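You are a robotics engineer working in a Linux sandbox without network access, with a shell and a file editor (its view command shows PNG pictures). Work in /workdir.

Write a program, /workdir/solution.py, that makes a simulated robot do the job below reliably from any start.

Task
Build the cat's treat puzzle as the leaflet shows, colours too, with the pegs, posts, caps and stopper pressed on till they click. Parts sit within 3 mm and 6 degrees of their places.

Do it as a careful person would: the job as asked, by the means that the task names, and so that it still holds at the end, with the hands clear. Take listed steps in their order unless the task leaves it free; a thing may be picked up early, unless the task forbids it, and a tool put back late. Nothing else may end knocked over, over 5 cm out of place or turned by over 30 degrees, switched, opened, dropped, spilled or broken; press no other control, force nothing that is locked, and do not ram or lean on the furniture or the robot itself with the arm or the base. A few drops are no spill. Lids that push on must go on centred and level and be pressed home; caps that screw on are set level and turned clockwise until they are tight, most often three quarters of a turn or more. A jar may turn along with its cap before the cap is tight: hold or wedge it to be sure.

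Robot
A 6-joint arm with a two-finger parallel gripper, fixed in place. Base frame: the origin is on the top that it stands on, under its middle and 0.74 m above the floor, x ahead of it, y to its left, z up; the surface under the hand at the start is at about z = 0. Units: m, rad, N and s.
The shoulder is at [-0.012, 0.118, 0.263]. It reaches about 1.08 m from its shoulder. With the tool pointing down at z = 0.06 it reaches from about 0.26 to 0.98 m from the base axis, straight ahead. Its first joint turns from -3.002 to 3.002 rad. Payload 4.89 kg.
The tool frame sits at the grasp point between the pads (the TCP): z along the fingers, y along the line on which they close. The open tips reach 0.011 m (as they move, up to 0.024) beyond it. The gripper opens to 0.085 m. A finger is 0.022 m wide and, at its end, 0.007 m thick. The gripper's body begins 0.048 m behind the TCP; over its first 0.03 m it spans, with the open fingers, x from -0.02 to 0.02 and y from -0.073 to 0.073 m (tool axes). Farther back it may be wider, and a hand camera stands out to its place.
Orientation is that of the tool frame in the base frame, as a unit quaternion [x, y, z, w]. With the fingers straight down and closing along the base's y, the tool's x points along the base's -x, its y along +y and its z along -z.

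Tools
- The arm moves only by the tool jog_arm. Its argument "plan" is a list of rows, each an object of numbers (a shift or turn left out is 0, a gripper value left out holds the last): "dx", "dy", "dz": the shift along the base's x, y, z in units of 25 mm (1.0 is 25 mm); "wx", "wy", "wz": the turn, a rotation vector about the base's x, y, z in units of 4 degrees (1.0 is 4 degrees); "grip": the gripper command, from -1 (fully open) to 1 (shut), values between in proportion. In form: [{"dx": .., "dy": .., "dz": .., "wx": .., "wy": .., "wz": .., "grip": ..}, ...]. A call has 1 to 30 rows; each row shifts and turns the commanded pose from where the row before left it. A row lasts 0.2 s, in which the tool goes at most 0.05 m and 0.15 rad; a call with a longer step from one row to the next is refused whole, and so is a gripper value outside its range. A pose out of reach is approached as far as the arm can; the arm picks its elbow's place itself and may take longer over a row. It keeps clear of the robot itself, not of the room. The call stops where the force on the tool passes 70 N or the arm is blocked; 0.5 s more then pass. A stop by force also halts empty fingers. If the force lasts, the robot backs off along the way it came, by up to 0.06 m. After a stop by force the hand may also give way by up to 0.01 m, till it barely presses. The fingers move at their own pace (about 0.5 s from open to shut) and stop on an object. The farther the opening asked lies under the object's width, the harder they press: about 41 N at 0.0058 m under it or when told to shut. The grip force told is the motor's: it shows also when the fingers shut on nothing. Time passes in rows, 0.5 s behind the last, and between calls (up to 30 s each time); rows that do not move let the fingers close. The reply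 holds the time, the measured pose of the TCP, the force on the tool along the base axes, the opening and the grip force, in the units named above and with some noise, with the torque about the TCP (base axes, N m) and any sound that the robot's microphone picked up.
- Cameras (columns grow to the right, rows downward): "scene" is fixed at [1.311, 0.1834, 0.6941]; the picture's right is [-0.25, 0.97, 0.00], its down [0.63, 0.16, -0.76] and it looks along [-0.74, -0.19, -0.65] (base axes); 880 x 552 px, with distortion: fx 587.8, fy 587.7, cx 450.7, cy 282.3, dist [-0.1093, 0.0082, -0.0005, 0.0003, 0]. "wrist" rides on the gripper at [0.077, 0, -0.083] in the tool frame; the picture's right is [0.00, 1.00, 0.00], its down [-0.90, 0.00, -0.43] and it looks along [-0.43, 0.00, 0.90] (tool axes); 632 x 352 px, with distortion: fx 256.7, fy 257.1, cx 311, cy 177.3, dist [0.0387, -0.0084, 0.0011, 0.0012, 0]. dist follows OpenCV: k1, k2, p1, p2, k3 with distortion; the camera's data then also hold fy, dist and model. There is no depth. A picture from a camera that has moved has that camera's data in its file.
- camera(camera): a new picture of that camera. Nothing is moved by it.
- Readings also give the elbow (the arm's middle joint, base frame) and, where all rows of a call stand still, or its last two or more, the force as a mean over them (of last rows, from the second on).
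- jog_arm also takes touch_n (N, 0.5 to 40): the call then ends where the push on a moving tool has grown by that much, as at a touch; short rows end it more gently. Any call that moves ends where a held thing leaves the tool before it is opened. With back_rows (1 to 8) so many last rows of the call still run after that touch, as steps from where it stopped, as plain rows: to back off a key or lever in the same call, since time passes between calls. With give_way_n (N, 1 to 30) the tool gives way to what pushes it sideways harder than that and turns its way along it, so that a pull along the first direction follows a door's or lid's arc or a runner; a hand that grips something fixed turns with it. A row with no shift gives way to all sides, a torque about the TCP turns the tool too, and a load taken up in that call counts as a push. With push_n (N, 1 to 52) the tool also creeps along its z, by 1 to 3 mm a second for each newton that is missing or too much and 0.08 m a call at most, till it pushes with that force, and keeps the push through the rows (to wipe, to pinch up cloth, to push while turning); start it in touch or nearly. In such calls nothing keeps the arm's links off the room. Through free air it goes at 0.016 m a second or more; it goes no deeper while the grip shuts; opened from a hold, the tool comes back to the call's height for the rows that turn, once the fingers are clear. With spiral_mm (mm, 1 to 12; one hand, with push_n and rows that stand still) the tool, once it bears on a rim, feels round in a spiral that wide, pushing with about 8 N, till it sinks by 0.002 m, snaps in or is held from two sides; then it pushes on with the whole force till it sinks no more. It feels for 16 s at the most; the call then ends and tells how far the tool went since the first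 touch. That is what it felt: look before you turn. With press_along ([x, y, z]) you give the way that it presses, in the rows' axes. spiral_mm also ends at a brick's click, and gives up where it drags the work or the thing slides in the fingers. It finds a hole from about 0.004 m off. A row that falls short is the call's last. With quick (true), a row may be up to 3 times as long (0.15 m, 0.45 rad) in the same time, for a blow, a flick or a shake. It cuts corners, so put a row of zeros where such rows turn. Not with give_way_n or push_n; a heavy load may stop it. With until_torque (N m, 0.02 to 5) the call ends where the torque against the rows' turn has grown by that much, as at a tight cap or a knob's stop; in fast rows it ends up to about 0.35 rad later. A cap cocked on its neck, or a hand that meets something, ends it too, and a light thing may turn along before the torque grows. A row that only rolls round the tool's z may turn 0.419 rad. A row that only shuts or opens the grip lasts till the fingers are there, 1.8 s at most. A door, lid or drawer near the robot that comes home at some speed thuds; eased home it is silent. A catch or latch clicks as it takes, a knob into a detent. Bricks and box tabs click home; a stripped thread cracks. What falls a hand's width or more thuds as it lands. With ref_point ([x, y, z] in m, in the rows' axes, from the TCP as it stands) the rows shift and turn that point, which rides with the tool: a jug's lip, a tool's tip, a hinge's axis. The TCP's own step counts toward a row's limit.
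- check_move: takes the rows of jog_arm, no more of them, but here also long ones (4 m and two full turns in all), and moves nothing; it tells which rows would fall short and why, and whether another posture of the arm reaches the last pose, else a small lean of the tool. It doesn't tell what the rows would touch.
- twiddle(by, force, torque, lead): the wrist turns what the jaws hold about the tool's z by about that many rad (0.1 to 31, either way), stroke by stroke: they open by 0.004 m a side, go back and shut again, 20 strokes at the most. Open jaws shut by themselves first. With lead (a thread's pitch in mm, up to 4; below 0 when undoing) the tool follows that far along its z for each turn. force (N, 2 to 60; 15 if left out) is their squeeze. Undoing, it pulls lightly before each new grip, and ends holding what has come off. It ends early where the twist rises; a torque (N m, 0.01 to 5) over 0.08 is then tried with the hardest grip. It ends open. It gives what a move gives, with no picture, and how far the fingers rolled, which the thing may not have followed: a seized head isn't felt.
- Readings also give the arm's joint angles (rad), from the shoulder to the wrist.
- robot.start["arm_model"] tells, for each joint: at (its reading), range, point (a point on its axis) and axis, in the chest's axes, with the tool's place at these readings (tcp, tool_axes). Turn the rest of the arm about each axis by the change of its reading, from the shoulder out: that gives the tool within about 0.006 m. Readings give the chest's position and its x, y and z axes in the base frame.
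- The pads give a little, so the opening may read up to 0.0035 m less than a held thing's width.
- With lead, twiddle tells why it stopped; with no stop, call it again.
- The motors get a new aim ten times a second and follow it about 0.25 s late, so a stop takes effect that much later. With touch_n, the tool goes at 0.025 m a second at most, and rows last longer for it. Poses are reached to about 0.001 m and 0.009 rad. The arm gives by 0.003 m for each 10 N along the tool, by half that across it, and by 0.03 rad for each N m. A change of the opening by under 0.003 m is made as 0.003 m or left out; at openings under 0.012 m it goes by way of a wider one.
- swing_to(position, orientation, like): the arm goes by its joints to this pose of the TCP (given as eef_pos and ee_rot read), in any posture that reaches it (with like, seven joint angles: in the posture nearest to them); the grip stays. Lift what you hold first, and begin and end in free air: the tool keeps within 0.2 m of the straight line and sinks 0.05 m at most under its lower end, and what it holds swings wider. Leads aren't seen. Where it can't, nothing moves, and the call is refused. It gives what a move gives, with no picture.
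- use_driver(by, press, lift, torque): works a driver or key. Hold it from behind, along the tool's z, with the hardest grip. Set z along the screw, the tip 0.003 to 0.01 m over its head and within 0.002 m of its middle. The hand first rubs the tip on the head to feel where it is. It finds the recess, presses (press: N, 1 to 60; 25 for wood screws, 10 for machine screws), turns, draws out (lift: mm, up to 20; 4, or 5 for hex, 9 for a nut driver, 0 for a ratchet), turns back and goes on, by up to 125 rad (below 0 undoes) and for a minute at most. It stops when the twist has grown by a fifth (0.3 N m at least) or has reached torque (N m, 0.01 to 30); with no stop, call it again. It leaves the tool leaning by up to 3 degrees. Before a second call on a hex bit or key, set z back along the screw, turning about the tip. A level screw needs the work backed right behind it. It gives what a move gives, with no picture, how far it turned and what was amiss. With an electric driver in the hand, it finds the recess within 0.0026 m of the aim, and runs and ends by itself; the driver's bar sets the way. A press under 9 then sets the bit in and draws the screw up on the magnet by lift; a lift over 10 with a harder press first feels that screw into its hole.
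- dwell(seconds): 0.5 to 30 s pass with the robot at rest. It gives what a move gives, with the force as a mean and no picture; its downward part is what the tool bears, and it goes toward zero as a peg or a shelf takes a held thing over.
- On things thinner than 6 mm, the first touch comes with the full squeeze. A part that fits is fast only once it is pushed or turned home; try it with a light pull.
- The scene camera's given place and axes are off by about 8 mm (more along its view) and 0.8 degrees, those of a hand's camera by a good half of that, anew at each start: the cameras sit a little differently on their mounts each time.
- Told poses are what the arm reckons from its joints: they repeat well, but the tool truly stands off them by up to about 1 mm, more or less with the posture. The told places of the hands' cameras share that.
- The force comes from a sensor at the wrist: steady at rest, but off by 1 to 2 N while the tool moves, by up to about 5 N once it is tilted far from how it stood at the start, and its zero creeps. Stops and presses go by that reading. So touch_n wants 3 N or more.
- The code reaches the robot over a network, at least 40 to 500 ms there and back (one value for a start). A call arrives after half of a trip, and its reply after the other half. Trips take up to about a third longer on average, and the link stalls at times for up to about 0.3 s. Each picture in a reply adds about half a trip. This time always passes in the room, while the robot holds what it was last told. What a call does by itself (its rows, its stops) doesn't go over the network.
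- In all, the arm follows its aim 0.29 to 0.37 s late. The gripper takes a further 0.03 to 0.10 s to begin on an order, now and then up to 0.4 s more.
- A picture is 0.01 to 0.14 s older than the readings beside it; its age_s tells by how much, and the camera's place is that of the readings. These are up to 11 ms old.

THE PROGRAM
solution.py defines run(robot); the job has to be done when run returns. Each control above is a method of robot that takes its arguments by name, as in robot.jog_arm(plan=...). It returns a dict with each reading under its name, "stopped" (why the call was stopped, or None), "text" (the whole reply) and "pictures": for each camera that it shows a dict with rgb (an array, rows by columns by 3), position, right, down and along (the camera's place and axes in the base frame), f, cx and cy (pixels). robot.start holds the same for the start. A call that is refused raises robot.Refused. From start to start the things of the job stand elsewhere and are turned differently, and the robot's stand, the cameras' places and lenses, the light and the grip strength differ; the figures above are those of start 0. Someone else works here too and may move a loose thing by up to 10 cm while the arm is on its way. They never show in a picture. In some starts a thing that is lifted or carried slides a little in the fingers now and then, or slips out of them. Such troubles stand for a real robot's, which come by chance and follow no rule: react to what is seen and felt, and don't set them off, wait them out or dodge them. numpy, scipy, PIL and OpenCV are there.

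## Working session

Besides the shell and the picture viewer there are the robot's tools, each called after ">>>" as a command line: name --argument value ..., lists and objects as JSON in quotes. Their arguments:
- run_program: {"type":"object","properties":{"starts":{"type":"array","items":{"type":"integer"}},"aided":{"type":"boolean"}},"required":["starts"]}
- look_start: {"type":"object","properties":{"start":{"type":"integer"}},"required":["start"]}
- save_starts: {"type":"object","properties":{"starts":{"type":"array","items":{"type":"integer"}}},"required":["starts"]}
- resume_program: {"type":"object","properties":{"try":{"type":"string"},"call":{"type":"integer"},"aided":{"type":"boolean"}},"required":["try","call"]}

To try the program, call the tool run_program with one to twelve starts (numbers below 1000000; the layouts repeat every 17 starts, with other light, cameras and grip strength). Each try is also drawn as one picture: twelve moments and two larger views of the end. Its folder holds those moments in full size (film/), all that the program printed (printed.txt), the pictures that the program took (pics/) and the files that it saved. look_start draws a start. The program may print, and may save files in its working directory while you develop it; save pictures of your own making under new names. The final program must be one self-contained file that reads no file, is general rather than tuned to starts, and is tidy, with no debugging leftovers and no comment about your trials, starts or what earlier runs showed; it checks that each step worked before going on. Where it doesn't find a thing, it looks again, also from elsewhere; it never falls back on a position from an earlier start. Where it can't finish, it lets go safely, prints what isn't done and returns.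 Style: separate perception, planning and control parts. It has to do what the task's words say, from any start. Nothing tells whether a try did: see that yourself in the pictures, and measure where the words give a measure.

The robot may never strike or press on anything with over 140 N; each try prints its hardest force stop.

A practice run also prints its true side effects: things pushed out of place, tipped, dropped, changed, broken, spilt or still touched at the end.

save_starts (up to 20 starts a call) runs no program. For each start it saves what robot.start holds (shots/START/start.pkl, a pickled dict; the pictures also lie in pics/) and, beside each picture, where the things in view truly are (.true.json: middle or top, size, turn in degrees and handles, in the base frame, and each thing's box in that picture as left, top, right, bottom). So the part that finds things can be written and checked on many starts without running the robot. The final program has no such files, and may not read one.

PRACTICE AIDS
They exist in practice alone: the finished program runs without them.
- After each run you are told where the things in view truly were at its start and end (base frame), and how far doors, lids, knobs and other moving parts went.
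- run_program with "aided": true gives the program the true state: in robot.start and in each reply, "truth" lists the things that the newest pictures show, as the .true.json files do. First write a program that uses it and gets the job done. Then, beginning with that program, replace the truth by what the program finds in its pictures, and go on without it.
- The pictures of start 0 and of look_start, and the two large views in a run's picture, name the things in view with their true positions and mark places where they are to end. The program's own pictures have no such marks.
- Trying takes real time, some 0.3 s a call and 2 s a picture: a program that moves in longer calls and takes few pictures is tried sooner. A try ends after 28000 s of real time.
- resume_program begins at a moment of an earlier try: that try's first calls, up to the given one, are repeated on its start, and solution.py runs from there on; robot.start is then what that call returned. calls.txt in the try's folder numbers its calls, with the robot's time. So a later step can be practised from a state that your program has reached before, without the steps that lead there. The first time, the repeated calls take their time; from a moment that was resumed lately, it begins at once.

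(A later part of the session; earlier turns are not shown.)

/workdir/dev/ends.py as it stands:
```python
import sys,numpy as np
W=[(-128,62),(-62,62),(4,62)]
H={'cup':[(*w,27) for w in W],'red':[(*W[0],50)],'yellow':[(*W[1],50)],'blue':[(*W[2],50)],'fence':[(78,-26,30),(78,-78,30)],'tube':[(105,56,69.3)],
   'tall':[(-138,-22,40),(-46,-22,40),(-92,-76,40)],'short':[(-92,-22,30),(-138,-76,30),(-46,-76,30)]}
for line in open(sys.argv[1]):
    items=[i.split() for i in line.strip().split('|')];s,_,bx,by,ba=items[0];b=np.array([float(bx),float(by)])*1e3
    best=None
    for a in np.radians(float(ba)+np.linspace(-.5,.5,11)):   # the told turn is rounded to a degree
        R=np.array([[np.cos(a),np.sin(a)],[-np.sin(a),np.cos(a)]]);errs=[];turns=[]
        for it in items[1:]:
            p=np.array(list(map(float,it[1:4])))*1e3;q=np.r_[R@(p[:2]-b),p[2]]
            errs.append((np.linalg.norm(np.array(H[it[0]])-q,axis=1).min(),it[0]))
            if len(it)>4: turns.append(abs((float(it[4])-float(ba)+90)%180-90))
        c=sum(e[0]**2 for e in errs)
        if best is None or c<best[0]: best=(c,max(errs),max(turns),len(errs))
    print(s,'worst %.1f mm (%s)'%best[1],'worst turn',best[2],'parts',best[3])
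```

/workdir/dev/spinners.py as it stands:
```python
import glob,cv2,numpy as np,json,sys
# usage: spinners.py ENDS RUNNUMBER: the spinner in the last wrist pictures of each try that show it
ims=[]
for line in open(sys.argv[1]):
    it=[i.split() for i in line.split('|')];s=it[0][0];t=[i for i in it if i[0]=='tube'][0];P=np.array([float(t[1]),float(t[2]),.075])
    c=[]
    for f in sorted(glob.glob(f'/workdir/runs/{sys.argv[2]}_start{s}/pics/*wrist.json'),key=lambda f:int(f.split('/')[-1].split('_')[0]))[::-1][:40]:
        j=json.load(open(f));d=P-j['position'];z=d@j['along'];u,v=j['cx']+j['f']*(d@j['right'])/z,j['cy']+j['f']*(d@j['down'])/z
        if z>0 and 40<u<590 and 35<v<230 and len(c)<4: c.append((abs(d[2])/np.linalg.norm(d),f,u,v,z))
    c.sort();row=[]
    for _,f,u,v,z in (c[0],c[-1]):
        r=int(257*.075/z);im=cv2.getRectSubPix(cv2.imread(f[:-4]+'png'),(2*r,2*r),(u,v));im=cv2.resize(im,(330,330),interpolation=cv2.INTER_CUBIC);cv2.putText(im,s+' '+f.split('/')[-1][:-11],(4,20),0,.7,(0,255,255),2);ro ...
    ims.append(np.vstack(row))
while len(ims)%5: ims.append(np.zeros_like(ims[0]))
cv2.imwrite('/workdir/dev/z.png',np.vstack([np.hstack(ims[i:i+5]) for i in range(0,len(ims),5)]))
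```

>>> run_program --starts '[612,613,614,615,616,617,620,622,624,625,627,628]' --aided false

```text
start 612: the program ran to its end; ended at 1434 s after 699 calls; force stops 0; side effects: none; picture: runs/032_start612/film.png
truly, at the start (base frame, m): cat puzzle board middle [0.608, -0.071, 0.011], turned 45.0 degrees; treat cup middle [0.307, -0.33, 0.035], turned 46.0 degrees; red cup cover middle [0.261, -0.158, 0.013], turned 115.0 degrees; treat cup middle [0.346, -0.285, 0.035], turned 145.0 degrees; yellow cup cover middle [0.382, -0.088, 0.013], turned -140.0 degrees; treat cup middle [0.414, -0.208, 0.035], turned -72.0 degrees; blue cup cover middle [0.212, -0.21, 0.013], turned -176.0 degrees; wavy fence middle [0.902, 0.071, 0.026], turned 45.0 degrees; wavy fence middle [0.866, 0.107, 0.026], turned 45.0 degrees; treat tube middle [0.866, 0.209, 0.05], turned 31.0 degrees; tall peg middle [0.544, -0.36, 0.008], turned -70.0 degrees; short peg middle [0.369, -0.371, 0.026], turned 46.0 degrees; tall peg middle [0.41, -0.327, 0.036], turned 46.0 degrees; short peg middle [0.449, -0.365, 0.026], turned 46.0 degrees; tall peg middle [0.452, -0.284, 0.036], turned 46.0 degrees; short peg middle [0.491, -0.321, 0.026], turned 46.0 degrees
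truly, at the end (base frame, m): cat puzzle board middle [0.609, -0.069, 0.011], turned 45.0 degrees; treat cup middle [0.569, -0.023, 0.027], turned -71.0 degrees; red cup cover middle [0.474, -0.116, 0.05], turned -179.0 degrees; treat cup middle [0.521, -0.069, 0.027], turned 142.0 degrees; yellow cup cover middle [0.522, -0.07, 0.05], turned -148.0 degrees; treat cup middle [0.475, -0.115, 0.027], turned -67.0 degrees; blue cup cover middle [0.569, -0.022, 0.05], turned -129.0 degrees; wavy fence middle [0.683, -0.033, 0.03], turned 45.0 degrees; wavy fence middle [0.719, -0.071, 0.03], turned 45.0 degrees; treat tube middle [0.645, 0.044, 0.069], turned 45.0 degrees; tall peg middle [0.526, -0.182, 0.04], turned -2.0 degrees; short peg middle [0.629, -0.156, 0.03], turned 77.0 degrees; tall peg middle [0.591, -0.118, 0.04], turned 75.0 degrees; short peg middle [0.564, -0.22, 0.03], turned 97.0 degrees; tall peg middle [0.597, -0.188, 0.04], turned 88.0 degrees; short peg middle [0.559, -0.15, 0.03], turned 103.0 degrees
setback: the fingers did not get hold of the blue cover
setback: the blue cover is not where it was
the puzzle is built

start 613: the program ran to its end; ended at 1578 s after 721 calls; force stops 0; side effects: none; picture: runs/032_start613/film.png
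truly, at the start (base frame, m): cat puzzle board middle [0.375, -0.434, 0.011], turned 2.0 degrees; treat cup middle [-0.001, -0.41, 0.035], turned 0.0 degrees; red cup cover middle [0.072, -0.327, 0.031], turned 0.0 degrees; treat cup middle [0.077, -0.428, 0.035], turned -60.0 degrees; yellow cup cover middle [0.141, -0.311, 0.031], turned -141.0 degrees; treat cup middle [0.145, -0.41, 0.035], turned 0.0 degrees; blue cup cover middle [-0.001, -0.327, 0.031], turned 0.0 degrees; wavy fence middle [0.703, -0.547, 0.026], turned 0.0 degrees; wavy fence middle [0.703, -0.497, 0.026], turned 0.0 degrees; treat tube middle [0.771, -0.407, 0.05], turned 179.0 degrees; tall peg middle [0.012, -0.537, 0.036], turned 0.0 degrees; short peg middle [0.012, -0.483, 0.026], turned 0.0 degrees; tall peg middle [0.016, -0.588, 0.008], turned -105.0 degrees; short peg middle [0.072, -0.537, 0.026], turned 0.0 degrees; tall peg middle [0.132, -0.483, 0.036], turned 0.0 degrees; short peg middle [0.072, -0.483, 0.026], turned 76.0 degrees
truly, at the end (base frame, m): cat puzzle board middle [0.375, -0.432, 0.011], turned 1.0 degrees; treat cup middle [0.378, -0.371, 0.027], turned -112.0 degrees; red cup cover middle [0.246, -0.373, 0.05], turned 45.0 degrees; treat cup middle [0.312, -0.372, 0.027], turned 5.0 degrees; yellow cup cover middle [0.312, -0.371, 0.05], turned -131.0 degrees; treat cup middle [0.245, -0.373, 0.027], turned 31.0 degrees; blue cup cover middle [0.378, -0.37, 0.05], turned -85.0 degrees; wavy fence middle [0.454, -0.457, 0.03], turned 1.0 degrees; wavy fence middle [0.455, -0.509, 0.03], turned 1.0 degrees; treat tube middle [0.479, -0.375, 0.069], turned -179.0 degrees; tall peg middle [0.285, -0.511, 0.04], turned 70.0 degrees; short peg middle [0.331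, -0.509, 0.03], turned 80.0 degrees; tall peg middle [0.33, -0.455, 0.04], turned -134.0 degrees; short peg middle [0.284, -0.456, 0.03], turned 30.0 degrees; tall peg middle [0.238, -0.457, 0.04], turned 30.0 degrees; short peg middle [0.239, -0.511, 0.03], turned 126.0 degrees
the puzzle is built

start 614: the program ran to its end; ended at 1854 s after 821 calls; force stops 0; side effects: none; picture: runs/032_start614/film.png
truly, at the start (base frame, m): cat puzzle board middle [0.492, -0.438, 0.011], turned 2.0 degrees; treat cup middle [0.099, -0.46, 0.035], turned 0.0 degrees; red cup cover middle [0.172, -0.377, 0.031], turned 0.0 degrees; treat cup middle [0.172, -0.46, 0.035], turned 0.0 degrees; yellow cup cover middle [0.245, -0.377, 0.031], turned 0.0 degrees; treat cup middle [0.245, -0.46, 0.035], turned 0.0 degrees; blue cup cover middle [0.105, -0.32, 0.021], turned -50.0 degrees; wavy fence middle [0.788, -0.587, 0.026], turned 0.0 degrees; wavy fence middle [0.788, -0.537, 0.026], turned 0.0 degrees; treat tube middle [0.883, -0.459, 0.05], turned 154.0 degrees; tall peg middle [0.112, -0.587, 0.036], turned 0.0 degrees; short peg middle [0.112, -0.533, 0.026], turned 0.0 degrees; tall peg middle [0.293, -0.597, 0.008], turned -169.0 degrees; short peg middle [0.162, -0.627, 0.009], turned 7.0 degrees; tall peg middle [0.232, -0.533, 0.036], turned 0.0 degrees; short peg middle [0.232, -0.587, 0.026], turned 0.0 degrees
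truly, at the end (base frame, m): cat puzzle board middle [0.492, -0.438, 0.011], turned 2.0 degrees; treat cup middle [0.494, -0.377, 0.027], turned -4.0 degrees; red cup cover middle [0.362, -0.38, 0.05], turned 48.0 degrees; treat cup middle [0.428, -0.379, 0.027], turned 9.0 degrees; yellow cup cover middle [0.427, -0.379, 0.05], turned 48.0 degrees; treat cup middle [0.362, -0.381, 0.027], turned 33.0 degrees; blue cup cover middle [0.495, -0.378, 0.05], turned -119.0 degrees; wavy fence middle [0.571, -0.463, 0.03], turned 2.0 degrees; wavy fence middle [0.572, -0.514, 0.03], turned 2.0 degrees; treat tube middle [0.596, -0.38, 0.069], turned -178.0 degrees; tall peg middle [0.402, -0.517, 0.04], turned 53.0 degrees; short peg middle [0.4, -0.463, 0.03], turned -14.0 degrees; tall peg middle [0.446, -0.462, 0.04], turned -163.0 degrees; short peg middle [0.448, -0.516, 0.03], turned -43.0 degrees; tall peg middle [0.354, -0.464, 0.04], turned -1.0 degrees; short peg middle [0.356, -0.518, 0.03], turned 22.0 degrees
the puzzle is built

start 615: the program ran to its end; ended at 2050 s after 1127 calls; force stops 0; side effects: none; picture: runs/032_start615/film.png
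truly, at the start (base frame, m): cat puzzle board middle [0.492, -0.448, 0.011], turned 1.0 degrees; treat cup middle [0.103, -0.441, 0.035], turned 4.0 degrees; red cup cover middle [0.172, -0.277, 0.013], turned 83.0 degrees; treat cup middle [0.169, -0.527, 0.035], turned 36.0 degrees; yellow cup cover middle [0.245, -0.377, 0.031], turned 0.0 degrees; treat cup middle [0.245, -0.46, 0.035], turned 0.0 degrees; blue cup cover middle [0.078, -0.609, 0.031], turned 98.0 degrees; wavy fence middle [0.796, -0.602, 0.026], turned 1.0 degrees; wavy fence middle [0.795, -0.552, 0.026], turned 1.0 degrees; treat tube middle [0.848, -0.484, 0.05], turned 1.0 degrees; tall peg middle [0.283, -0.628, 0.008], turned -53.0 degrees; short peg middle [0.112, -0.533, 0.026], turned 0.0 degrees; tall peg middle [0.186, -0.637, 0.008], turned -80.0 degrees; short peg middle [0.09, -0.318, 0.009], turned -115.0 degrees; tall peg middle [0.232, -0.533, 0.036], turned 0.0 degrees; short peg middle [0.232, -0.587, 0.026], turned 0.0 degrees
truly, at the end (base frame, m): cat puzzle board middle [0.493, -0.448, 0.011], turned 1.0 degrees; treat cup middle [0.496, -0.386, 0.027], turned 74.0 degrees; red cup cover middle [0.364, -0.386, 0.05], turned 73.0 degrees; treat cup middle [0.43, -0.387, 0.027], turned 16.0 degrees; yellow cup cover middle [0.43, -0.387, 0.05], turned 38.0 degrees; treat cup middle [0.364, -0.387, 0.027], turned 17.0 degrees; blue cup cover middle [0.496, -0.386, 0.05], turned 131.0 degrees; wavy fence middle [0.572, -0.473, 0.03], turned 1.0 degrees; wavy fence middle [0.572, -0.524, 0.03], turned 1.0 degrees; treat tube middle [0.597, -0.391, 0.069], turned 1.0 degrees; tall peg middle [0.401, -0.525, 0.04], turned 152.0 degrees; short peg middle [0.448, -0.524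, 0.03], turned -17.0 degrees; tall peg middle [0.447, -0.47, 0.04], turned -28.0 degrees; short peg middle [0.401, -0.471, 0.03], turned -74.0 degrees; tall peg middle [0.355, -0.471, 0.04], turned 30.0 degrees; short peg middle [0.356, -0.525, 0.03], turned 8.0 degrees
setback: no part can be taken as things lie
setback: no part can be taken as things lie
setback: no part can be taken as things lie
setback: the cup has moved
setback: the cup is not where it was
the puzzle is built

start 616: the program ran to its end; ended at 1551 s after 786 calls; force stops 0; side effects: none; picture: runs/032_start616/film.png
truly, at the start (base frame, m): cat puzzle board middle [0.583, -0.031, 0.011], turned 49.0 degrees; treat cup middle [0.211, -0.232, 0.017], turned 174.0 degrees; red cup cover middle [0.241, -0.156, 0.013], turned 78.0 degrees; treat cup middle [0.376, -0.274, 0.035], turned 45.0 degrees; yellow cup cover middle [0.369, -0.164, 0.031], turned 45.0 degrees; treat cup middle [0.428, -0.223, 0.035], turned 45.0 degrees; blue cup cover middle [0.266, -0.267, 0.031], turned 45.0 degrees; wavy fence middle [0.915, 0.086, 0.026], turned 46.0 degrees; wavy fence middle [0.879, 0.12, 0.026], turned 46.0 degrees; treat tube middle [0.985, 0.155, 0.05], turned -46.0 degrees; tall peg middle [0.424, -0.407, 0.036], turned 45.0 degrees; short peg middle [0.385, -0.368, 0.026], turned 45.0 degrees; tall peg middle [0.428, -0.326, 0.036], turned 45.0 degrees; short peg middle [0.43, -0.464, 0.009], turned 24.0 degrees; tall peg middle [0.47, -0.283, 0.036], turned 45.0 degrees; short peg middle [0.494, -0.393, 0.009], turned -43.0 degrees
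truly, at the end (base frame, m): cat puzzle board middle [0.583, -0.029, 0.011], turned 48.0 degrees; treat cup middle [0.54, 0.014, 0.027], turned 108.0 degrees; red cup cover middle [0.452, -0.085, 0.05], turned 113.0 degrees; treat cup middle [0.496, -0.035, 0.027], turned 40.0 degrees; yellow cup cover middle [0.496, -0.035, 0.05], turned 48.0 degrees; treat cup middle [0.452, -0.084, 0.027], turned 43.0 degrees; blue cup cover middle [0.54, 0.015, 0.05], turned 71.0 degrees; wavy fence middle [0.654, 0.011, 0.03], turned 48.0 degrees; wavy fence middle [0.693, -0.023, 0.03], turned 49.0 degrees; treat tube middle [0.611, 0.085, 0.069], turned -132.0 degrees; tall peg middle [0.569, -0.079, 0.04], turned 90.0 degrees; short peg middle [0.539, -0.113, 0.03], turned -44.0 degrees; tall peg middle [0.579, -0.149, 0.04], turned 44.0 degrees; short peg middle [0.549, -0.183, 0.03], turned -51.0 degrees; tall peg middle [0.508, -0.147, 0.04], turned 46.0 degrees; short peg middle [0.61, -0.114, 0.03], turned -160.0 degrees
the short peg has slipped out
setback: the hand is empty
the puzzle is built

start 617: the program ran to its end; ended at 1864 s after 911 calls; force stops 0; side effects: none; picture: runs/032_start617/film.png
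truly, at the start (base frame, m): cat puzzle board middle [0.502, -0.423, 0.011], turned 86.0 degrees; treat cup middle [0.44, -0.803, 0.035], turned 148.0 degrees; red cup cover middle [0.335, -0.747, 0.031], turned 11.0 degrees; treat cup middle [0.449, -0.74, 0.035], turned 89.0 degrees; yellow cup cover middle [0.336, -0.673, 0.031], turned 180.0 degrees; treat cup middle [0.467, -0.662, 0.035], turned -50.0 degrees; blue cup cover middle [0.365, -0.812, 0.031], turned 89.0 degrees; wavy fence middle [0.598, -0.102, 0.026], turned 92.0 degrees; wavy fence middle [0.548, -0.104, 0.026], turned 92.0 degrees; treat tube middle [0.481, -0.026, 0.05], turned 175.0 degrees; tall peg middle [0.638, -0.828, 0.008], turned -39.0 degrees; short peg middle [0.521, -0.801, 0.026], turned 89.0 degrees; tall peg middle [0.522, -0.741, 0.036], turned 89.0 degrees; short peg middle [0.643, -0.644, 0.009], turned -69.0 degrees; tall peg middle [0.523, -0.681, 0.036], turned 89.0 degrees; short peg middle [0.577, -0.682, 0.026], turned 89.0 degrees
truly, at the end (base frame, m): cat puzzle board middle [0.502, -0.423, 0.011], turned 86.0 degrees; treat cup middle [0.44, -0.415, 0.027], turned -111.0 degrees; red cup cover middle [0.429, -0.547, 0.05], turned -6.0 degrees; treat cup middle [0.435, -0.481, 0.027], turned 133.0 degrees; yellow cup cover middle [0.435, -0.48, 0.05], turned -175.0 degrees; treat cup middle [0.43, -0.547, 0.027], turned -37.0 degrees; blue cup cover middle [0.44, -0.415, 0.05], turned 146.0 degrees; wavy fence middle [0.533, -0.347, 0.03], turned 86.0 degrees; wavy fence middle [0.585, -0.351, 0.03], turned 86.0 degrees; treat tube middle [0.453, -0.315, 0.069], turned -94.0 degrees; tall peg middle [0.52, -0.471, 0.04], turned 11.0 degrees; short peg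 middle [0.567, -0.567, 0.03], turned -31.0 degrees; tall peg middle [0.571, -0.521, 0.04], turned 116.0 degrees; short peg middle [0.574, -0.475, 0.03], turned -107.0 degrees; tall peg middle [0.513, -0.563, 0.04], turned 75.0 degrees; short peg middle [0.517, -0.517, 0.03], turned 100.0 degrees
setback: the tall peg did not go into its place
setback: the tall peg did not go into its place
setback: the tall peg did not go into its place
the puzzle is built

start 620: the program ran to its end; ended at 1498 s after 780 calls; force stops 0; side effects: none; picture: runs/032_start620/film.png
truly, at the start (base frame, m): cat puzzle board middle [0.435, -0.477, 0.011], turned 0.0 degrees; treat cup middle [0.076, -0.422, 0.035], turned -5.0 degrees; red cup cover middle [0.131, -0.289, 0.013], turned 94.0 degrees; treat cup middle [0.118, -0.489, 0.035], turned -26.0 degrees; yellow cup cover middle [0.182, -0.357, 0.031], turned -48.0 degrees; treat cup middle [0.203, -0.48, 0.035], turned -110.0 degrees; blue cup cover middle [0.07, -0.337, 0.031], turned 1.0 degrees; wavy fence middle [0.759, -0.598, 0.026], turned 0.0 degrees; wavy fence middle [0.759, -0.548, 0.026], turned 0.0 degrees; treat tube middle [0.859, -0.483, 0.05], turned 136.0 degrees; tall peg middle [0.062, -0.587, 0.036], turned 0.0 degrees; short peg middle [0.062, -0.533, 0.026], turned 0.0 degrees; tall peg middle [0.222, -0.636, 0.008], turned -124.0 degrees; short peg middle [0.122, -0.587, 0.026], turned 0.0 degrees; tall peg middle [0.182, -0.533, 0.036], turned 0.0 degrees; short peg middle [0.156, -0.633, 0.009], turned 175.0 degrees
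truly, at the end (base frame, m): cat puzzle board middle [0.434, -0.477, 0.011], turned 0.0 degrees; treat cup middle [0.439, -0.416, 0.027], turned -28.0 degrees; red cup cover middle [0.305, -0.416, 0.05], turned 146.0 degrees; treat cup middle [0.372, -0.415, 0.027], turned 15.0 degrees; yellow cup cover middle [0.372, -0.416, 0.05], turned 0.0 degrees; treat cup middle [0.306, -0.416, 0.027], turned -107.0 degrees; blue cup cover middle [0.438, -0.416, 0.05], turned 2.0 degrees; wavy fence middle [0.513, -0.503, 0.03], turned 0.0 degrees; wavy fence middle [0.513, -0.556, 0.03], turned 0.0 degrees; treat tube middle [0.54, -0.422, 0.069], turned -180.0 degrees; tall peg middle [0.388, -0.499, 0.04], turned 3.0 degrees; short peg middle [0.388, -0.553, 0.03], turned 75.0 degrees; tall peg middle [0.342, -0.553, 0.04], turned -150.0 degrees; short peg middle [0.296, -0.553, 0.03], turned 8.0 degrees; tall peg middle [0.296, -0.499, 0.04], turned 3.0 degrees; short peg middle [0.342, -0.499, 0.03], turned 151.0 degrees
truly, parts that move: pizza box right front ear turns from 90 (shut) to 0 (open) degrees: -0 at the start, -0 to -0 on the way, -0 at the end
the puzzle is built

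start 622: the program ran to its end; ended at 1564 s after 774 calls; force stops 1, the hardest at 70 N; side effects: none; picture: runs/032_start622/film.png
truly, at the start (base frame, m): cat puzzle board middle [0.671, -0.013, 0.011], turned 44.0 degrees; treat cup middle [0.372, -0.26, 0.035], turned 45.0 degrees; red cup cover middle [0.365, -0.15, 0.031], turned 45.0 degrees; treat cup middle [0.571, -0.344, 0.021], turned 44.0 degrees; yellow cup cover middle [0.408, -0.1, 0.031], turned -104.0 degrees; treat cup middle [0.425, -0.196, 0.035], turned 176.0 degrees; blue cup cover middle [0.254, -0.156, 0.013], turned 82.0 degrees; wavy fence middle [1.002, 0.146, 0.026], turned 50.0 degrees; wavy fence middle [0.964, 0.178, 0.026], turned 50.0 degrees; treat tube middle [0.948, 0.263, 0.05], turned 50.0 degrees; tall peg middle [0.471, -0.341, 0.036], turned 45.0 degrees; short peg middle [0.433, -0.303, 0.026], turned 45.0 degrees; tall peg middle [0.507, -0.388, 0.008], turned -64.0 degrees; short peg middle [0.64, -0.265, 0.009], turned 26.0 degrees; tall peg middle [0.518, -0.218, 0.036], turned 45.0 degrees; short peg middle [0.556, -0.256, 0.026], turned 45.0 degrees
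truly, at the end (base frame, m): cat puzzle board middle [0.671, -0.013, 0.011], turned 44.0 degrees; treat cup middle [0.583, -0.012, 0.027], turned 43.0 degrees; red cup cover middle [0.536, -0.058, 0.05], turned 92.0 degrees; treat cup middle [0.631, 0.034, 0.027], turned 14.0 degrees; yellow cup cover middle [0.583, -0.012, 0.05], turned -118.0 degrees; treat cup middle [0.537, -0.058, 0.027], turned 174.0 degrees; blue cup cover middle [0.632, 0.034, 0.05], turned 109.0 degrees; wavy fence middle [0.746, 0.023, 0.03], turned 44.0 degrees; wavy fence middle [0.782, -0.015, 0.03], turned 44.0 degrees; treat tube middle [0.708, 0.1, 0.069], turned 44.0 degrees; tall peg middle [0.655, -0.061, 0.04], turned 92.0 degrees; short peg middle [0.691, -0.1, 0.03], turned 135.0 degrees; tall peg middle [0.658, -0.132, 0.04], turned -2.0 degrees; short peg middle [0.625, -0.164, 0.03], turned -120.0 degrees; tall peg middle [0.588, -0.125, 0.04], turned 52.0 degrees; short peg middle [0.621, -0.093, 0.03], turned 59.0 degrees
setback: the cup is not where it was
the puzzle is built

start 624: the program ran to its end; ended at 1461 s after 774 calls; force stops 0; side effects: none; picture: runs/032_start624/film.png
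truly, at the start (base frame, m): cat puzzle board middle [0.46, -0.428, 0.011], turned 88.0 degrees; treat cup middle [0.547, -0.761, 0.035], turned 66.0 degrees; red cup cover middle [0.305, -0.756, 0.013], turned 30.0 degrees; treat cup middle [0.426, -0.817, 0.035], turned 159.0 degrees; yellow cup cover middle [0.362, -0.672, 0.031], turned -178.0 degrees; treat cup middle [0.458, -0.679, 0.035], turned 91.0 degrees; blue cup cover middle [0.318, -0.833, 0.02], turned -81.0 degrees; wavy fence middle [0.607, -0.095, 0.026], turned 86.0 degrees; wavy fence middle [0.558, -0.091, 0.026], turned 86.0 degrees; treat tube middle [0.494, -0.032, 0.05], turned 86.0 degrees; tall peg middle [0.586, -0.811, 0.036], turned 91.0 degrees; short peg middle [0.532, -0.812, 0.026], turned 91.0 degrees; tall peg middle [0.629, -0.741, 0.008], turned 7.0 degrees; short peg middle [0.624, -0.667, 0.009], turned -179.0 degrees; tall peg middle [0.531, -0.692, 0.036], turned 91.0 degrees; short peg middle [0.633, -0.625, 0.009], turned -2.0 degrees
truly, at the end (base frame, m): cat puzzle board middle [0.459, -0.427, 0.011], turned 87.0 degrees; treat cup middle [0.395, -0.487, 0.027], turned 66.0 degrees; red cup cover middle [0.392, -0.553, 0.05], turned 5.0 degrees; treat cup middle [0.398, -0.421, 0.027], turned 169.0 degrees; yellow cup cover middle [0.396, -0.487, 0.05], turned -138.0 degrees; treat cup middle [0.391, -0.553, 0.027], turned 72.0 degrees; blue cup cover middle [0.398, -0.421, 0.05], turned -34.0 degrees; wavy fence middle [0.541, -0.354, 0.03], turned 87.0 degrees; wavy fence middle [0.489, -0.351, 0.03], turned 87.0 degrees; treat tube middle [0.409, -0.32, 0.069], turned 87.0 degrees; tall peg middle [0.531, -0.523, 0.04], turned 140.0 degrees; short peg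 middle [0.477, -0.52, 0.03], turned 43.0 degrees; tall peg middle [0.479, -0.474, 0.04], turned 9.0 degrees; short peg middle [0.533, -0.477, 0.03], turned -124.0 degrees; tall peg middle [0.475, -0.567, 0.04], turned 82.0 degrees; short peg middle [0.529, -0.569, 0.03], turned -123.0 degrees
setback: the cap has moved
setback: the cap is not where it was
the tall peg has slipped out
setback: the hand is empty
the puzzle is built

start 625: the program ran to its end; ended at 1687 s after 766 calls; force stops 0; side effects: none; picture: runs/032_start625/film.png
truly, at the start (base frame, m): cat puzzle board middle [0.479, -0.499, 0.011], turned -3.0 degrees; treat cup middle [0.13, -0.314, 0.025], turned 169.0 degrees; red cup cover middle [0.172, -0.377, 0.031], turned 0.0 degrees; treat cup middle [0.15, -0.448, 0.035], turned 30.0 degrees; yellow cup cover middle [0.215, -0.299, 0.013], turned 6.0 degrees; treat cup middle [0.254, -0.42, 0.035], turned 168.0 degrees; blue cup cover middle [0.099, -0.377, 0.031], turned 0.0 degrees; wavy fence middle [0.807, -0.604, 0.026], turned 1.0 degrees; wavy fence middle [0.807, -0.554, 0.026], turned 1.0 degrees; treat tube middle [0.889, -0.489, 0.05], turned 70.0 degrees; tall peg middle [0.112, -0.587, 0.036], turned 0.0 degrees; short peg middle [0.112, -0.533, 0.026], turned 0.0 degrees; tall peg middle [0.172, -0.533, 0.036], turned 0.0 degrees; short peg middle [0.172, -0.587, 0.026], turned 0.0 degrees; tall peg middle [0.232, -0.533, 0.036], turned 0.0 degrees; short peg middle [0.232, -0.587, 0.026], turned 0.0 degrees
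truly, at the end (base frame, m): cat puzzle board middle [0.48, -0.499, 0.011], turned -3.0 degrees; treat cup middle [0.355, -0.43, 0.027], turned -122.0 degrees; red cup cover middle [0.354, -0.43, 0.05], turned -6.0 degrees; treat cup middle [0.487, -0.437, 0.027], turned 119.0 degrees; yellow cup cover middle [0.421, -0.434, 0.05], turned 9.0 degrees; treat cup middle [0.421, -0.434, 0.027], turned -151.0 degrees; blue cup cover middle [0.486, -0.438, 0.05], turned 44.0 degrees; wavy fence middle [0.556, -0.529, 0.03], turned -3.0 degrees; wavy fence middle [0.554, -0.581, 0.03], turned -3.0 degrees; treat tube middle [0.588, -0.449, 0.069], turned -3.0 degrees; tall peg middle [0.432, -0.518, 0.04], turned -2.0 degrees; short peg middle [0.43, -0.572, 0.03], turned -24.0 degrees; tall peg middle [0.384, -0.57, 0.04], turned 23.0 degrees; short peg middle [0.338, -0.568, 0.03], turned 36.0 degrees; tall peg middle [0.341, -0.514, 0.04], turned 1.0 degrees; short peg middle [0.387, -0.516, 0.03], turned -4.0 degrees
setback: the cap has moved
setback: the cap is not where it was
the puzzle is built

start 627: the program ran to its end; ended at 1667 s after 790 calls; force stops 0; side effects: none; picture: runs/032_start627/film.png
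truly, at the start (base frame, m): cat puzzle board middle [0.608, -0.071, 0.011], turned 45.0 degrees; treat cup middle [0.335, -0.327, 0.035], turned -51.0 degrees; red cup cover middle [0.312, -0.218, 0.031], turned 46.0 degrees; treat cup middle [0.371, -0.276, 0.035], turned 46.0 degrees; yellow cup cover middle [0.363, -0.166, 0.031], turned 46.0 degrees; treat cup middle [0.432, -0.201, 0.035], turned -155.0 degrees; blue cup cover middle [0.26, -0.27, 0.031], turned 46.0 degrees; wavy fence middle [0.93, 0.073, 0.026], turned 44.0 degrees; wavy fence middle [0.895, 0.11, 0.026], turned 44.0 degrees; treat tube middle [0.874, 0.203, 0.05], turned 78.0 degrees; tall peg middle [0.42, -0.408, 0.036], turned 46.0 degrees; short peg middle [0.381, -0.37, 0.026], turned 46.0 degrees; tall peg middle [0.423, -0.327, 0.036], turned 46.0 degrees; short peg middle [0.553, -0.35, 0.009], turned -109.0 degrees; tall peg middle [0.526, -0.259, 0.008], turned 28.0 degrees; short peg middle [0.504, -0.322, 0.026], turned 46.0 degrees
truly, at the end (base frame, m): cat puzzle board middle [0.607, -0.073, 0.011], turned 45.0 degrees; treat cup middle [0.567, -0.026, 0.027], turned 57.0 degrees; red cup cover middle [0.473, -0.121, 0.05], turned 98.0 degrees; treat cup middle [0.52, -0.074, 0.027], turned 80.0 degrees; yellow cup cover middle [0.52, -0.074, 0.05], turned 44.0 degrees; treat cup middle [0.474, -0.121, 0.027], turned -137.0 degrees; blue cup cover middle [0.567, -0.026, 0.05], turned 143.0 degrees; wavy fence middle [0.681, -0.036, 0.03], turned 45.0 degrees; wavy fence middle [0.718, -0.073, 0.03], turned 45.0 degrees; treat tube middle [0.642, 0.041, 0.069], turned 45.0 degrees; tall peg middle [0.597, -0.192, 0.04], turned 40.0 degrees; short peg middle [0.629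, -0.159, 0.03], turned 34.0 degrees; tall peg middle [0.526, -0.186, 0.04], turned 38.0 degrees; short peg middle [0.564, -0.224, 0.03], turned 15.0 degrees; tall peg middle [0.591, -0.121, 0.04], turned -165.0 degrees; short peg middle [0.558, -0.154, 0.03], turned 97.0 degrees
the puzzle is built

start 628: the program ran to its end; ended at 1724 s after 813 calls; force stops 0; side effects: none; picture: runs/032_start628/film.png
truly, at the start (base frame, m): cat puzzle board middle [0.476, -0.485, 0.011], turned -172.0 degrees; treat cup middle [0.092, -0.441, 0.035], turned 82.0 degrees; red cup cover middle [0.155, -0.364, 0.031], turned -116.0 degrees; treat cup middle [0.172, -0.46, 0.035], turned 0.0 degrees; yellow cup cover middle [0.215, -0.295, 0.013], turned -178.0 degrees; treat cup middle [0.245, -0.41, 0.035], turned -83.0 degrees; blue cup cover middle [0.078, -0.318, 0.02], turned 175.0 degrees; wavy fence middle [0.807, -0.596, 0.026], turned 3.0 degrees; wavy fence middle [0.805, -0.547, 0.026], turned 3.0 degrees; treat tube middle [0.857, -0.477, 0.05], turned 3.0 degrees; tall peg middle [0.112, -0.587, 0.036], turned 0.0 degrees; short peg middle [0.172, -0.533, 0.026], turned 103.0 degrees; tall peg middle [0.16, -0.627, 0.008], turned -72.0 degrees; short peg middle [0.172, -0.587, 0.026], turned 0.0 degrees; tall peg middle [0.232, -0.533, 0.036], turned 0.0 degrees; short peg middle [0.213, -0.649, 0.009], turned -74.0 degrees
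truly, at the end (base frame, m): cat puzzle board middle [0.475, -0.484, 0.011], turned -172.0 degrees; treat cup middle [0.611, -0.528, 0.027], turned 165.0 degrees; red cup cover middle [0.61, -0.527, 0.05], turned -125.0 degrees; treat cup middle [0.545, -0.537, 0.027], turned 45.0 degrees; yellow cup cover middle [0.545, -0.536, 0.05], turned 154.0 degrees; treat cup middle [0.481, -0.546, 0.027], turned -19.0 degrees; blue cup cover middle [0.481, -0.546, 0.05], turned -70.0 degrees; wavy fence middle [0.394, -0.469, 0.03], turned -172.0 degrees; wavy fence middle [0.387, -0.418, 0.03], turned 8.0 degrees; treat tube middle [0.38, -0.555, 0.069], turned 8.0 degrees; tall peg middle [0.556, -0.396, 0.04], turned 55.0 degrees; short peg middle [0.563, -0.449, 0.03], turned 98.0 degrees; tall peg middle [0.609, -0.443, 0.04], turned -140.0 degrees; short peg middle [0.601, -0.389, 0.03], turned 38.0 degrees; tall peg middle [0.518, -0.456, 0.04], turned 6.0 degrees; short peg middle [0.51, -0.402, 0.03], turned 42.0 degrees
the puzzle is built
```

```bash
cd /workdir && cmp solution.py dev/solution_032.py && cmp solution.py runs/032_start612/solution.py && echo same; cat > dev/ends032.txt <<'EOF'
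612 board 0.609 -0.069 45|cup 0.569 -0.023 .027|red 0.474 -0.116 .05|cup 0.521 -0.069 .027|yellow 0.522 -0.07 .05|cup 0.475 -0.115 .027|blue 0.569 -0.022 .05|fence 0.683 -0.033 .03 45|fence 0.719 -0.071 .03 45|tube 0.645 0.044 .069 45|tall 0.526 -0.182 .04|short 0.629 -0.156 .03|tall 0.591 -0.118 .04|short 0.564 -0.22 .03|tall 0.597 -0.188 .04|short 0.559 -0.15 .03
613 board 0.375 -0.432 1|cup 0.378 -0.371 .027|red 0.246 -0.373 .05|cup 0.312 -0.372 .027|yellow 0.312 -0.371 .05|cup 0.245 -0.373 .027|blue 0.378 -0.37 .05|fence 0.454 -0.457 .03 1|fence 0.455 -0.509 .03 1|tube 0.479 -0.375 .069 -179|tall 0.285 -0.511 .04|short 0.331 -0.509 .03|tall 0.33 -0.455 .04|short 0.284 -0.456 .03|tall 0.238 -0.457 .04|short 0.239 -0.511 .03
614 board 0.492 -0.438 2|cup 0.494 -0.377 .027|red 0.362 -0.38 .05|cup 0.428 -0.379 .027|yellow 0.427 -0.379 .05|cup 0.362 -0.381 .027|blue 0.495 -0.378 .05|fence 0.571 -0.463 .03 2|fence 0.572 -0.514 .03 2|tube 0.596 -0.38 .069 -178|tall 0.402 -0.517 .04|short 0.4 -0.463 .03|tall 0.446 -0.462 .04|short 0.448 -0.516 .03|tall 0.354 -0.464 .04|short 0.356 -0.518 .03
615 board 0.493 -0.448 1|cup 0.496 -0.386 .027|red 0.364 -0.386 .05|cup 0.43 -0.387 .027|yellow 0.43 -0.387 .05|cup 0.364 -0.387 .027|blue 0.496 -0.386 .05|fence 0.572 -0.473 .03 1|fence 0.572 -0.524 .03 1|tube 0.597 -0.391 .069 1|tall 0.401 -0.525 .04|short 0.448 -0.524 .03|tall 0.447 -0.47 .04|short 0.401 -0.471 .03|tall 0.355 -0.471 .04|short 0.356 -0.525 .03
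616 board 0.583 -0.029 48|cup 0.54 0.014 .027|red 0.452 -0.085 .05|cup 0.496 -0.035 .027|yellow 0.496 -0.035 .05|cup 0.452 -0.084 .027|blue 0.54 0.015 .05|fence 0.654 0.011 .03 48|fence 0.693 -0.023 .03 49|tube 0.611 0.085 .069 -132|tall 0.569 -0.079 .04|short 0.539 -0.113 .03|tall 0.579 -0.149 .04|short 0.549 -0.183 .03|tall 0.508 -0.147 .04|short 0.61 -0.114 .03
617 board 0.502 -0.423 86|cup 0.44 -0.415 .027|red 0.429 -0.547 .05|cup 0.435 -0.481 .027|yellow 0.435 -0.48 .05|cup 0.43 -0.547 .027|blue 0.44 -0.415 .05|fence 0.533 -0.347 .03 86|fence 0.585 -0.351 .03 86|tube 0.453 -0.315 .069 -94|tall 0.52 -0.471 .04|short 0.567 -0.567 .03|tall 0.571 -0.521 .04|short 0.574 -0.475 .03|tall 0.513 -0.563 .04|short 0.517 -0.517 .03
620 board 0.434 -0.477 0|cup 0.439 -0.416 .027|red 0.305 -0.416 .05|cup 0.372 -0.415 .027|yellow 0.372 -0.416 .05|cup 0.306 -0.416 .027|blue 0.438 -0.416 .05|fence 0.513 -0.503 .03 0|fence 0.513 -0.556 .03 0|tube 0.54 -0.422 .069 -180|tall 0.388 -0.499 .04|short 0.388 -0.553 .03|tall 0.342 -0.553 .04|short 0.296 -0.553 .03|tall 0.296 -0.499 .04|short 0.342 -0.499 .03
622 board 0.671 -0.013 44|cup 0.583 -0.012 .027|red 0.536 -0.058 .05|cup 0.631 0.034 .027|yellow 0.583 -0.012 .05|cup 0.537 -0.058 .027|blue 0.632 0.034 .05|fence 0.746 0.023 .03 44|fence 0.782 -0.015 .03 44|tube 0.708 0.1 .069 44|tall 0.655 -0.061 .04|short 0.691 -0.1 .03|tall 0.658 -0.132 .04|short 0.625 -0.164 .03|tall 0.588 -0.125 .04|short 0.621 -0.093 .03
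624 board 0.459 -0.427 87|cup 0.395 -0.487 .027|red 0.392 -0.553 .05|cup 0.398 -0.421 .027|yellow 0.396 -0.487 .05|cup 0.391 -0.553 .027|blue 0.398 -0.421 .05|fence 0.541 -0.354 .03 87|fence 0.489 -0.351 .03 87|tube 0.409 -0.32 .069 87|tall 0.531 -0.523 .04|short 0.477 -0.52 .03|tall 0.479 -0.474 .04|short 0.533 -0.477 .03|tall 0.475 -0.567 .04|short 0.529 -0.569 .03
625 board 0.48 -0.499 -3|cup 0.355 -0.43 .027|red 0.354 -0.43 .05|cup 0.487 -0.437 .027|yellow 0.421 -0.434 .05|cup 0.421 -0.434 .027|blue 0.486 -0.438 .05|fence 0.556 -0.529 .03 -3|fence 0.554 -0.581 .03 -3|tube 0.588 -0.449 .069 -3|tall 0.432 -0.518 .04|short 0.43 -0.572 .03|tall 0.384 -0.57 .04|short 0.338 -0.568 .03|tall 0.341 -0.514 .04|short 0.387 -0.516 .03
627 board 0.607 -0.073 45|cup 0.567 -0.026 .027|red 0.473 -0.121 .05|cup 0.52 -0.074 .027|yellow 0.52 -0.074 .05|cup 0.474 -0.121 .027|blue 0.567 -0.026 .05|fence 0.681 -0.036 .03 45|fence 0.718 -0.073 .03 45|tube 0.642 0.041 .069 45|tall 0.597 -0.192 .04|short 0.629 -0.159 .03|tall 0.526 -0.186 .04|short 0.564 -0.224 .03|tall 0.591 -0.121 .04|short 0.558 -0.154 .03
628 board 0.475 -0.484 -172|cup 0.611 -0.528 .027|red 0.61 -0.527 .05|cup 0.545 -0.537 .027|yellow 0.545 -0.536 .05|cup 0.481 -0.546 .027|blue 0.481 -0.546 .05|fence 0.394 -0.469 .03 -172|fence 0.387 -0.418 .03 8|tube 0.38 -0.555 .069 8|tall 0.556 -0.396 .04|short 0.563 -0.449 .03|tall 0.609 -0.443 .04|short 0.601 -0.389 .03|tall 0.518 -0.456 .04|short 0.51 -0.402 .03
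EOF
export OMP_NUM_THREADS=1; python dev/ends.py dev/ends032.txt; python dev/spinners.py dev/ends032.txt 032
```

```text
same
612 worst 1.7 mm (yellow) worst turn 0.0 parts 15
613 worst 1.2 mm (tube) worst turn 0.0 parts 15
614 worst 2.3 mm (blue) worst turn 0.0 parts 15
615 worst 1.4 mm (red) worst turn 0.0 parts 15
616 worst 1.8 mm (tube) worst turn 1.0 parts 15
617 worst 1.9 mm (red) worst turn 0.0 parts 15
620 worst 1.6 mm (tube) worst turn 0.0 parts 15
622 worst 1.6 mm (tall) worst turn 0.0 parts 15
624 worst 1.8 mm (yellow) worst turn 0.0 parts 15
625 worst 1.5 mm (red) worst turn 0.0 parts 15
627 worst 1.4 mm (cup) worst turn 0.0 parts 15
628 worst 1.2 mm (tube) worst turn 0.0 parts 15
```

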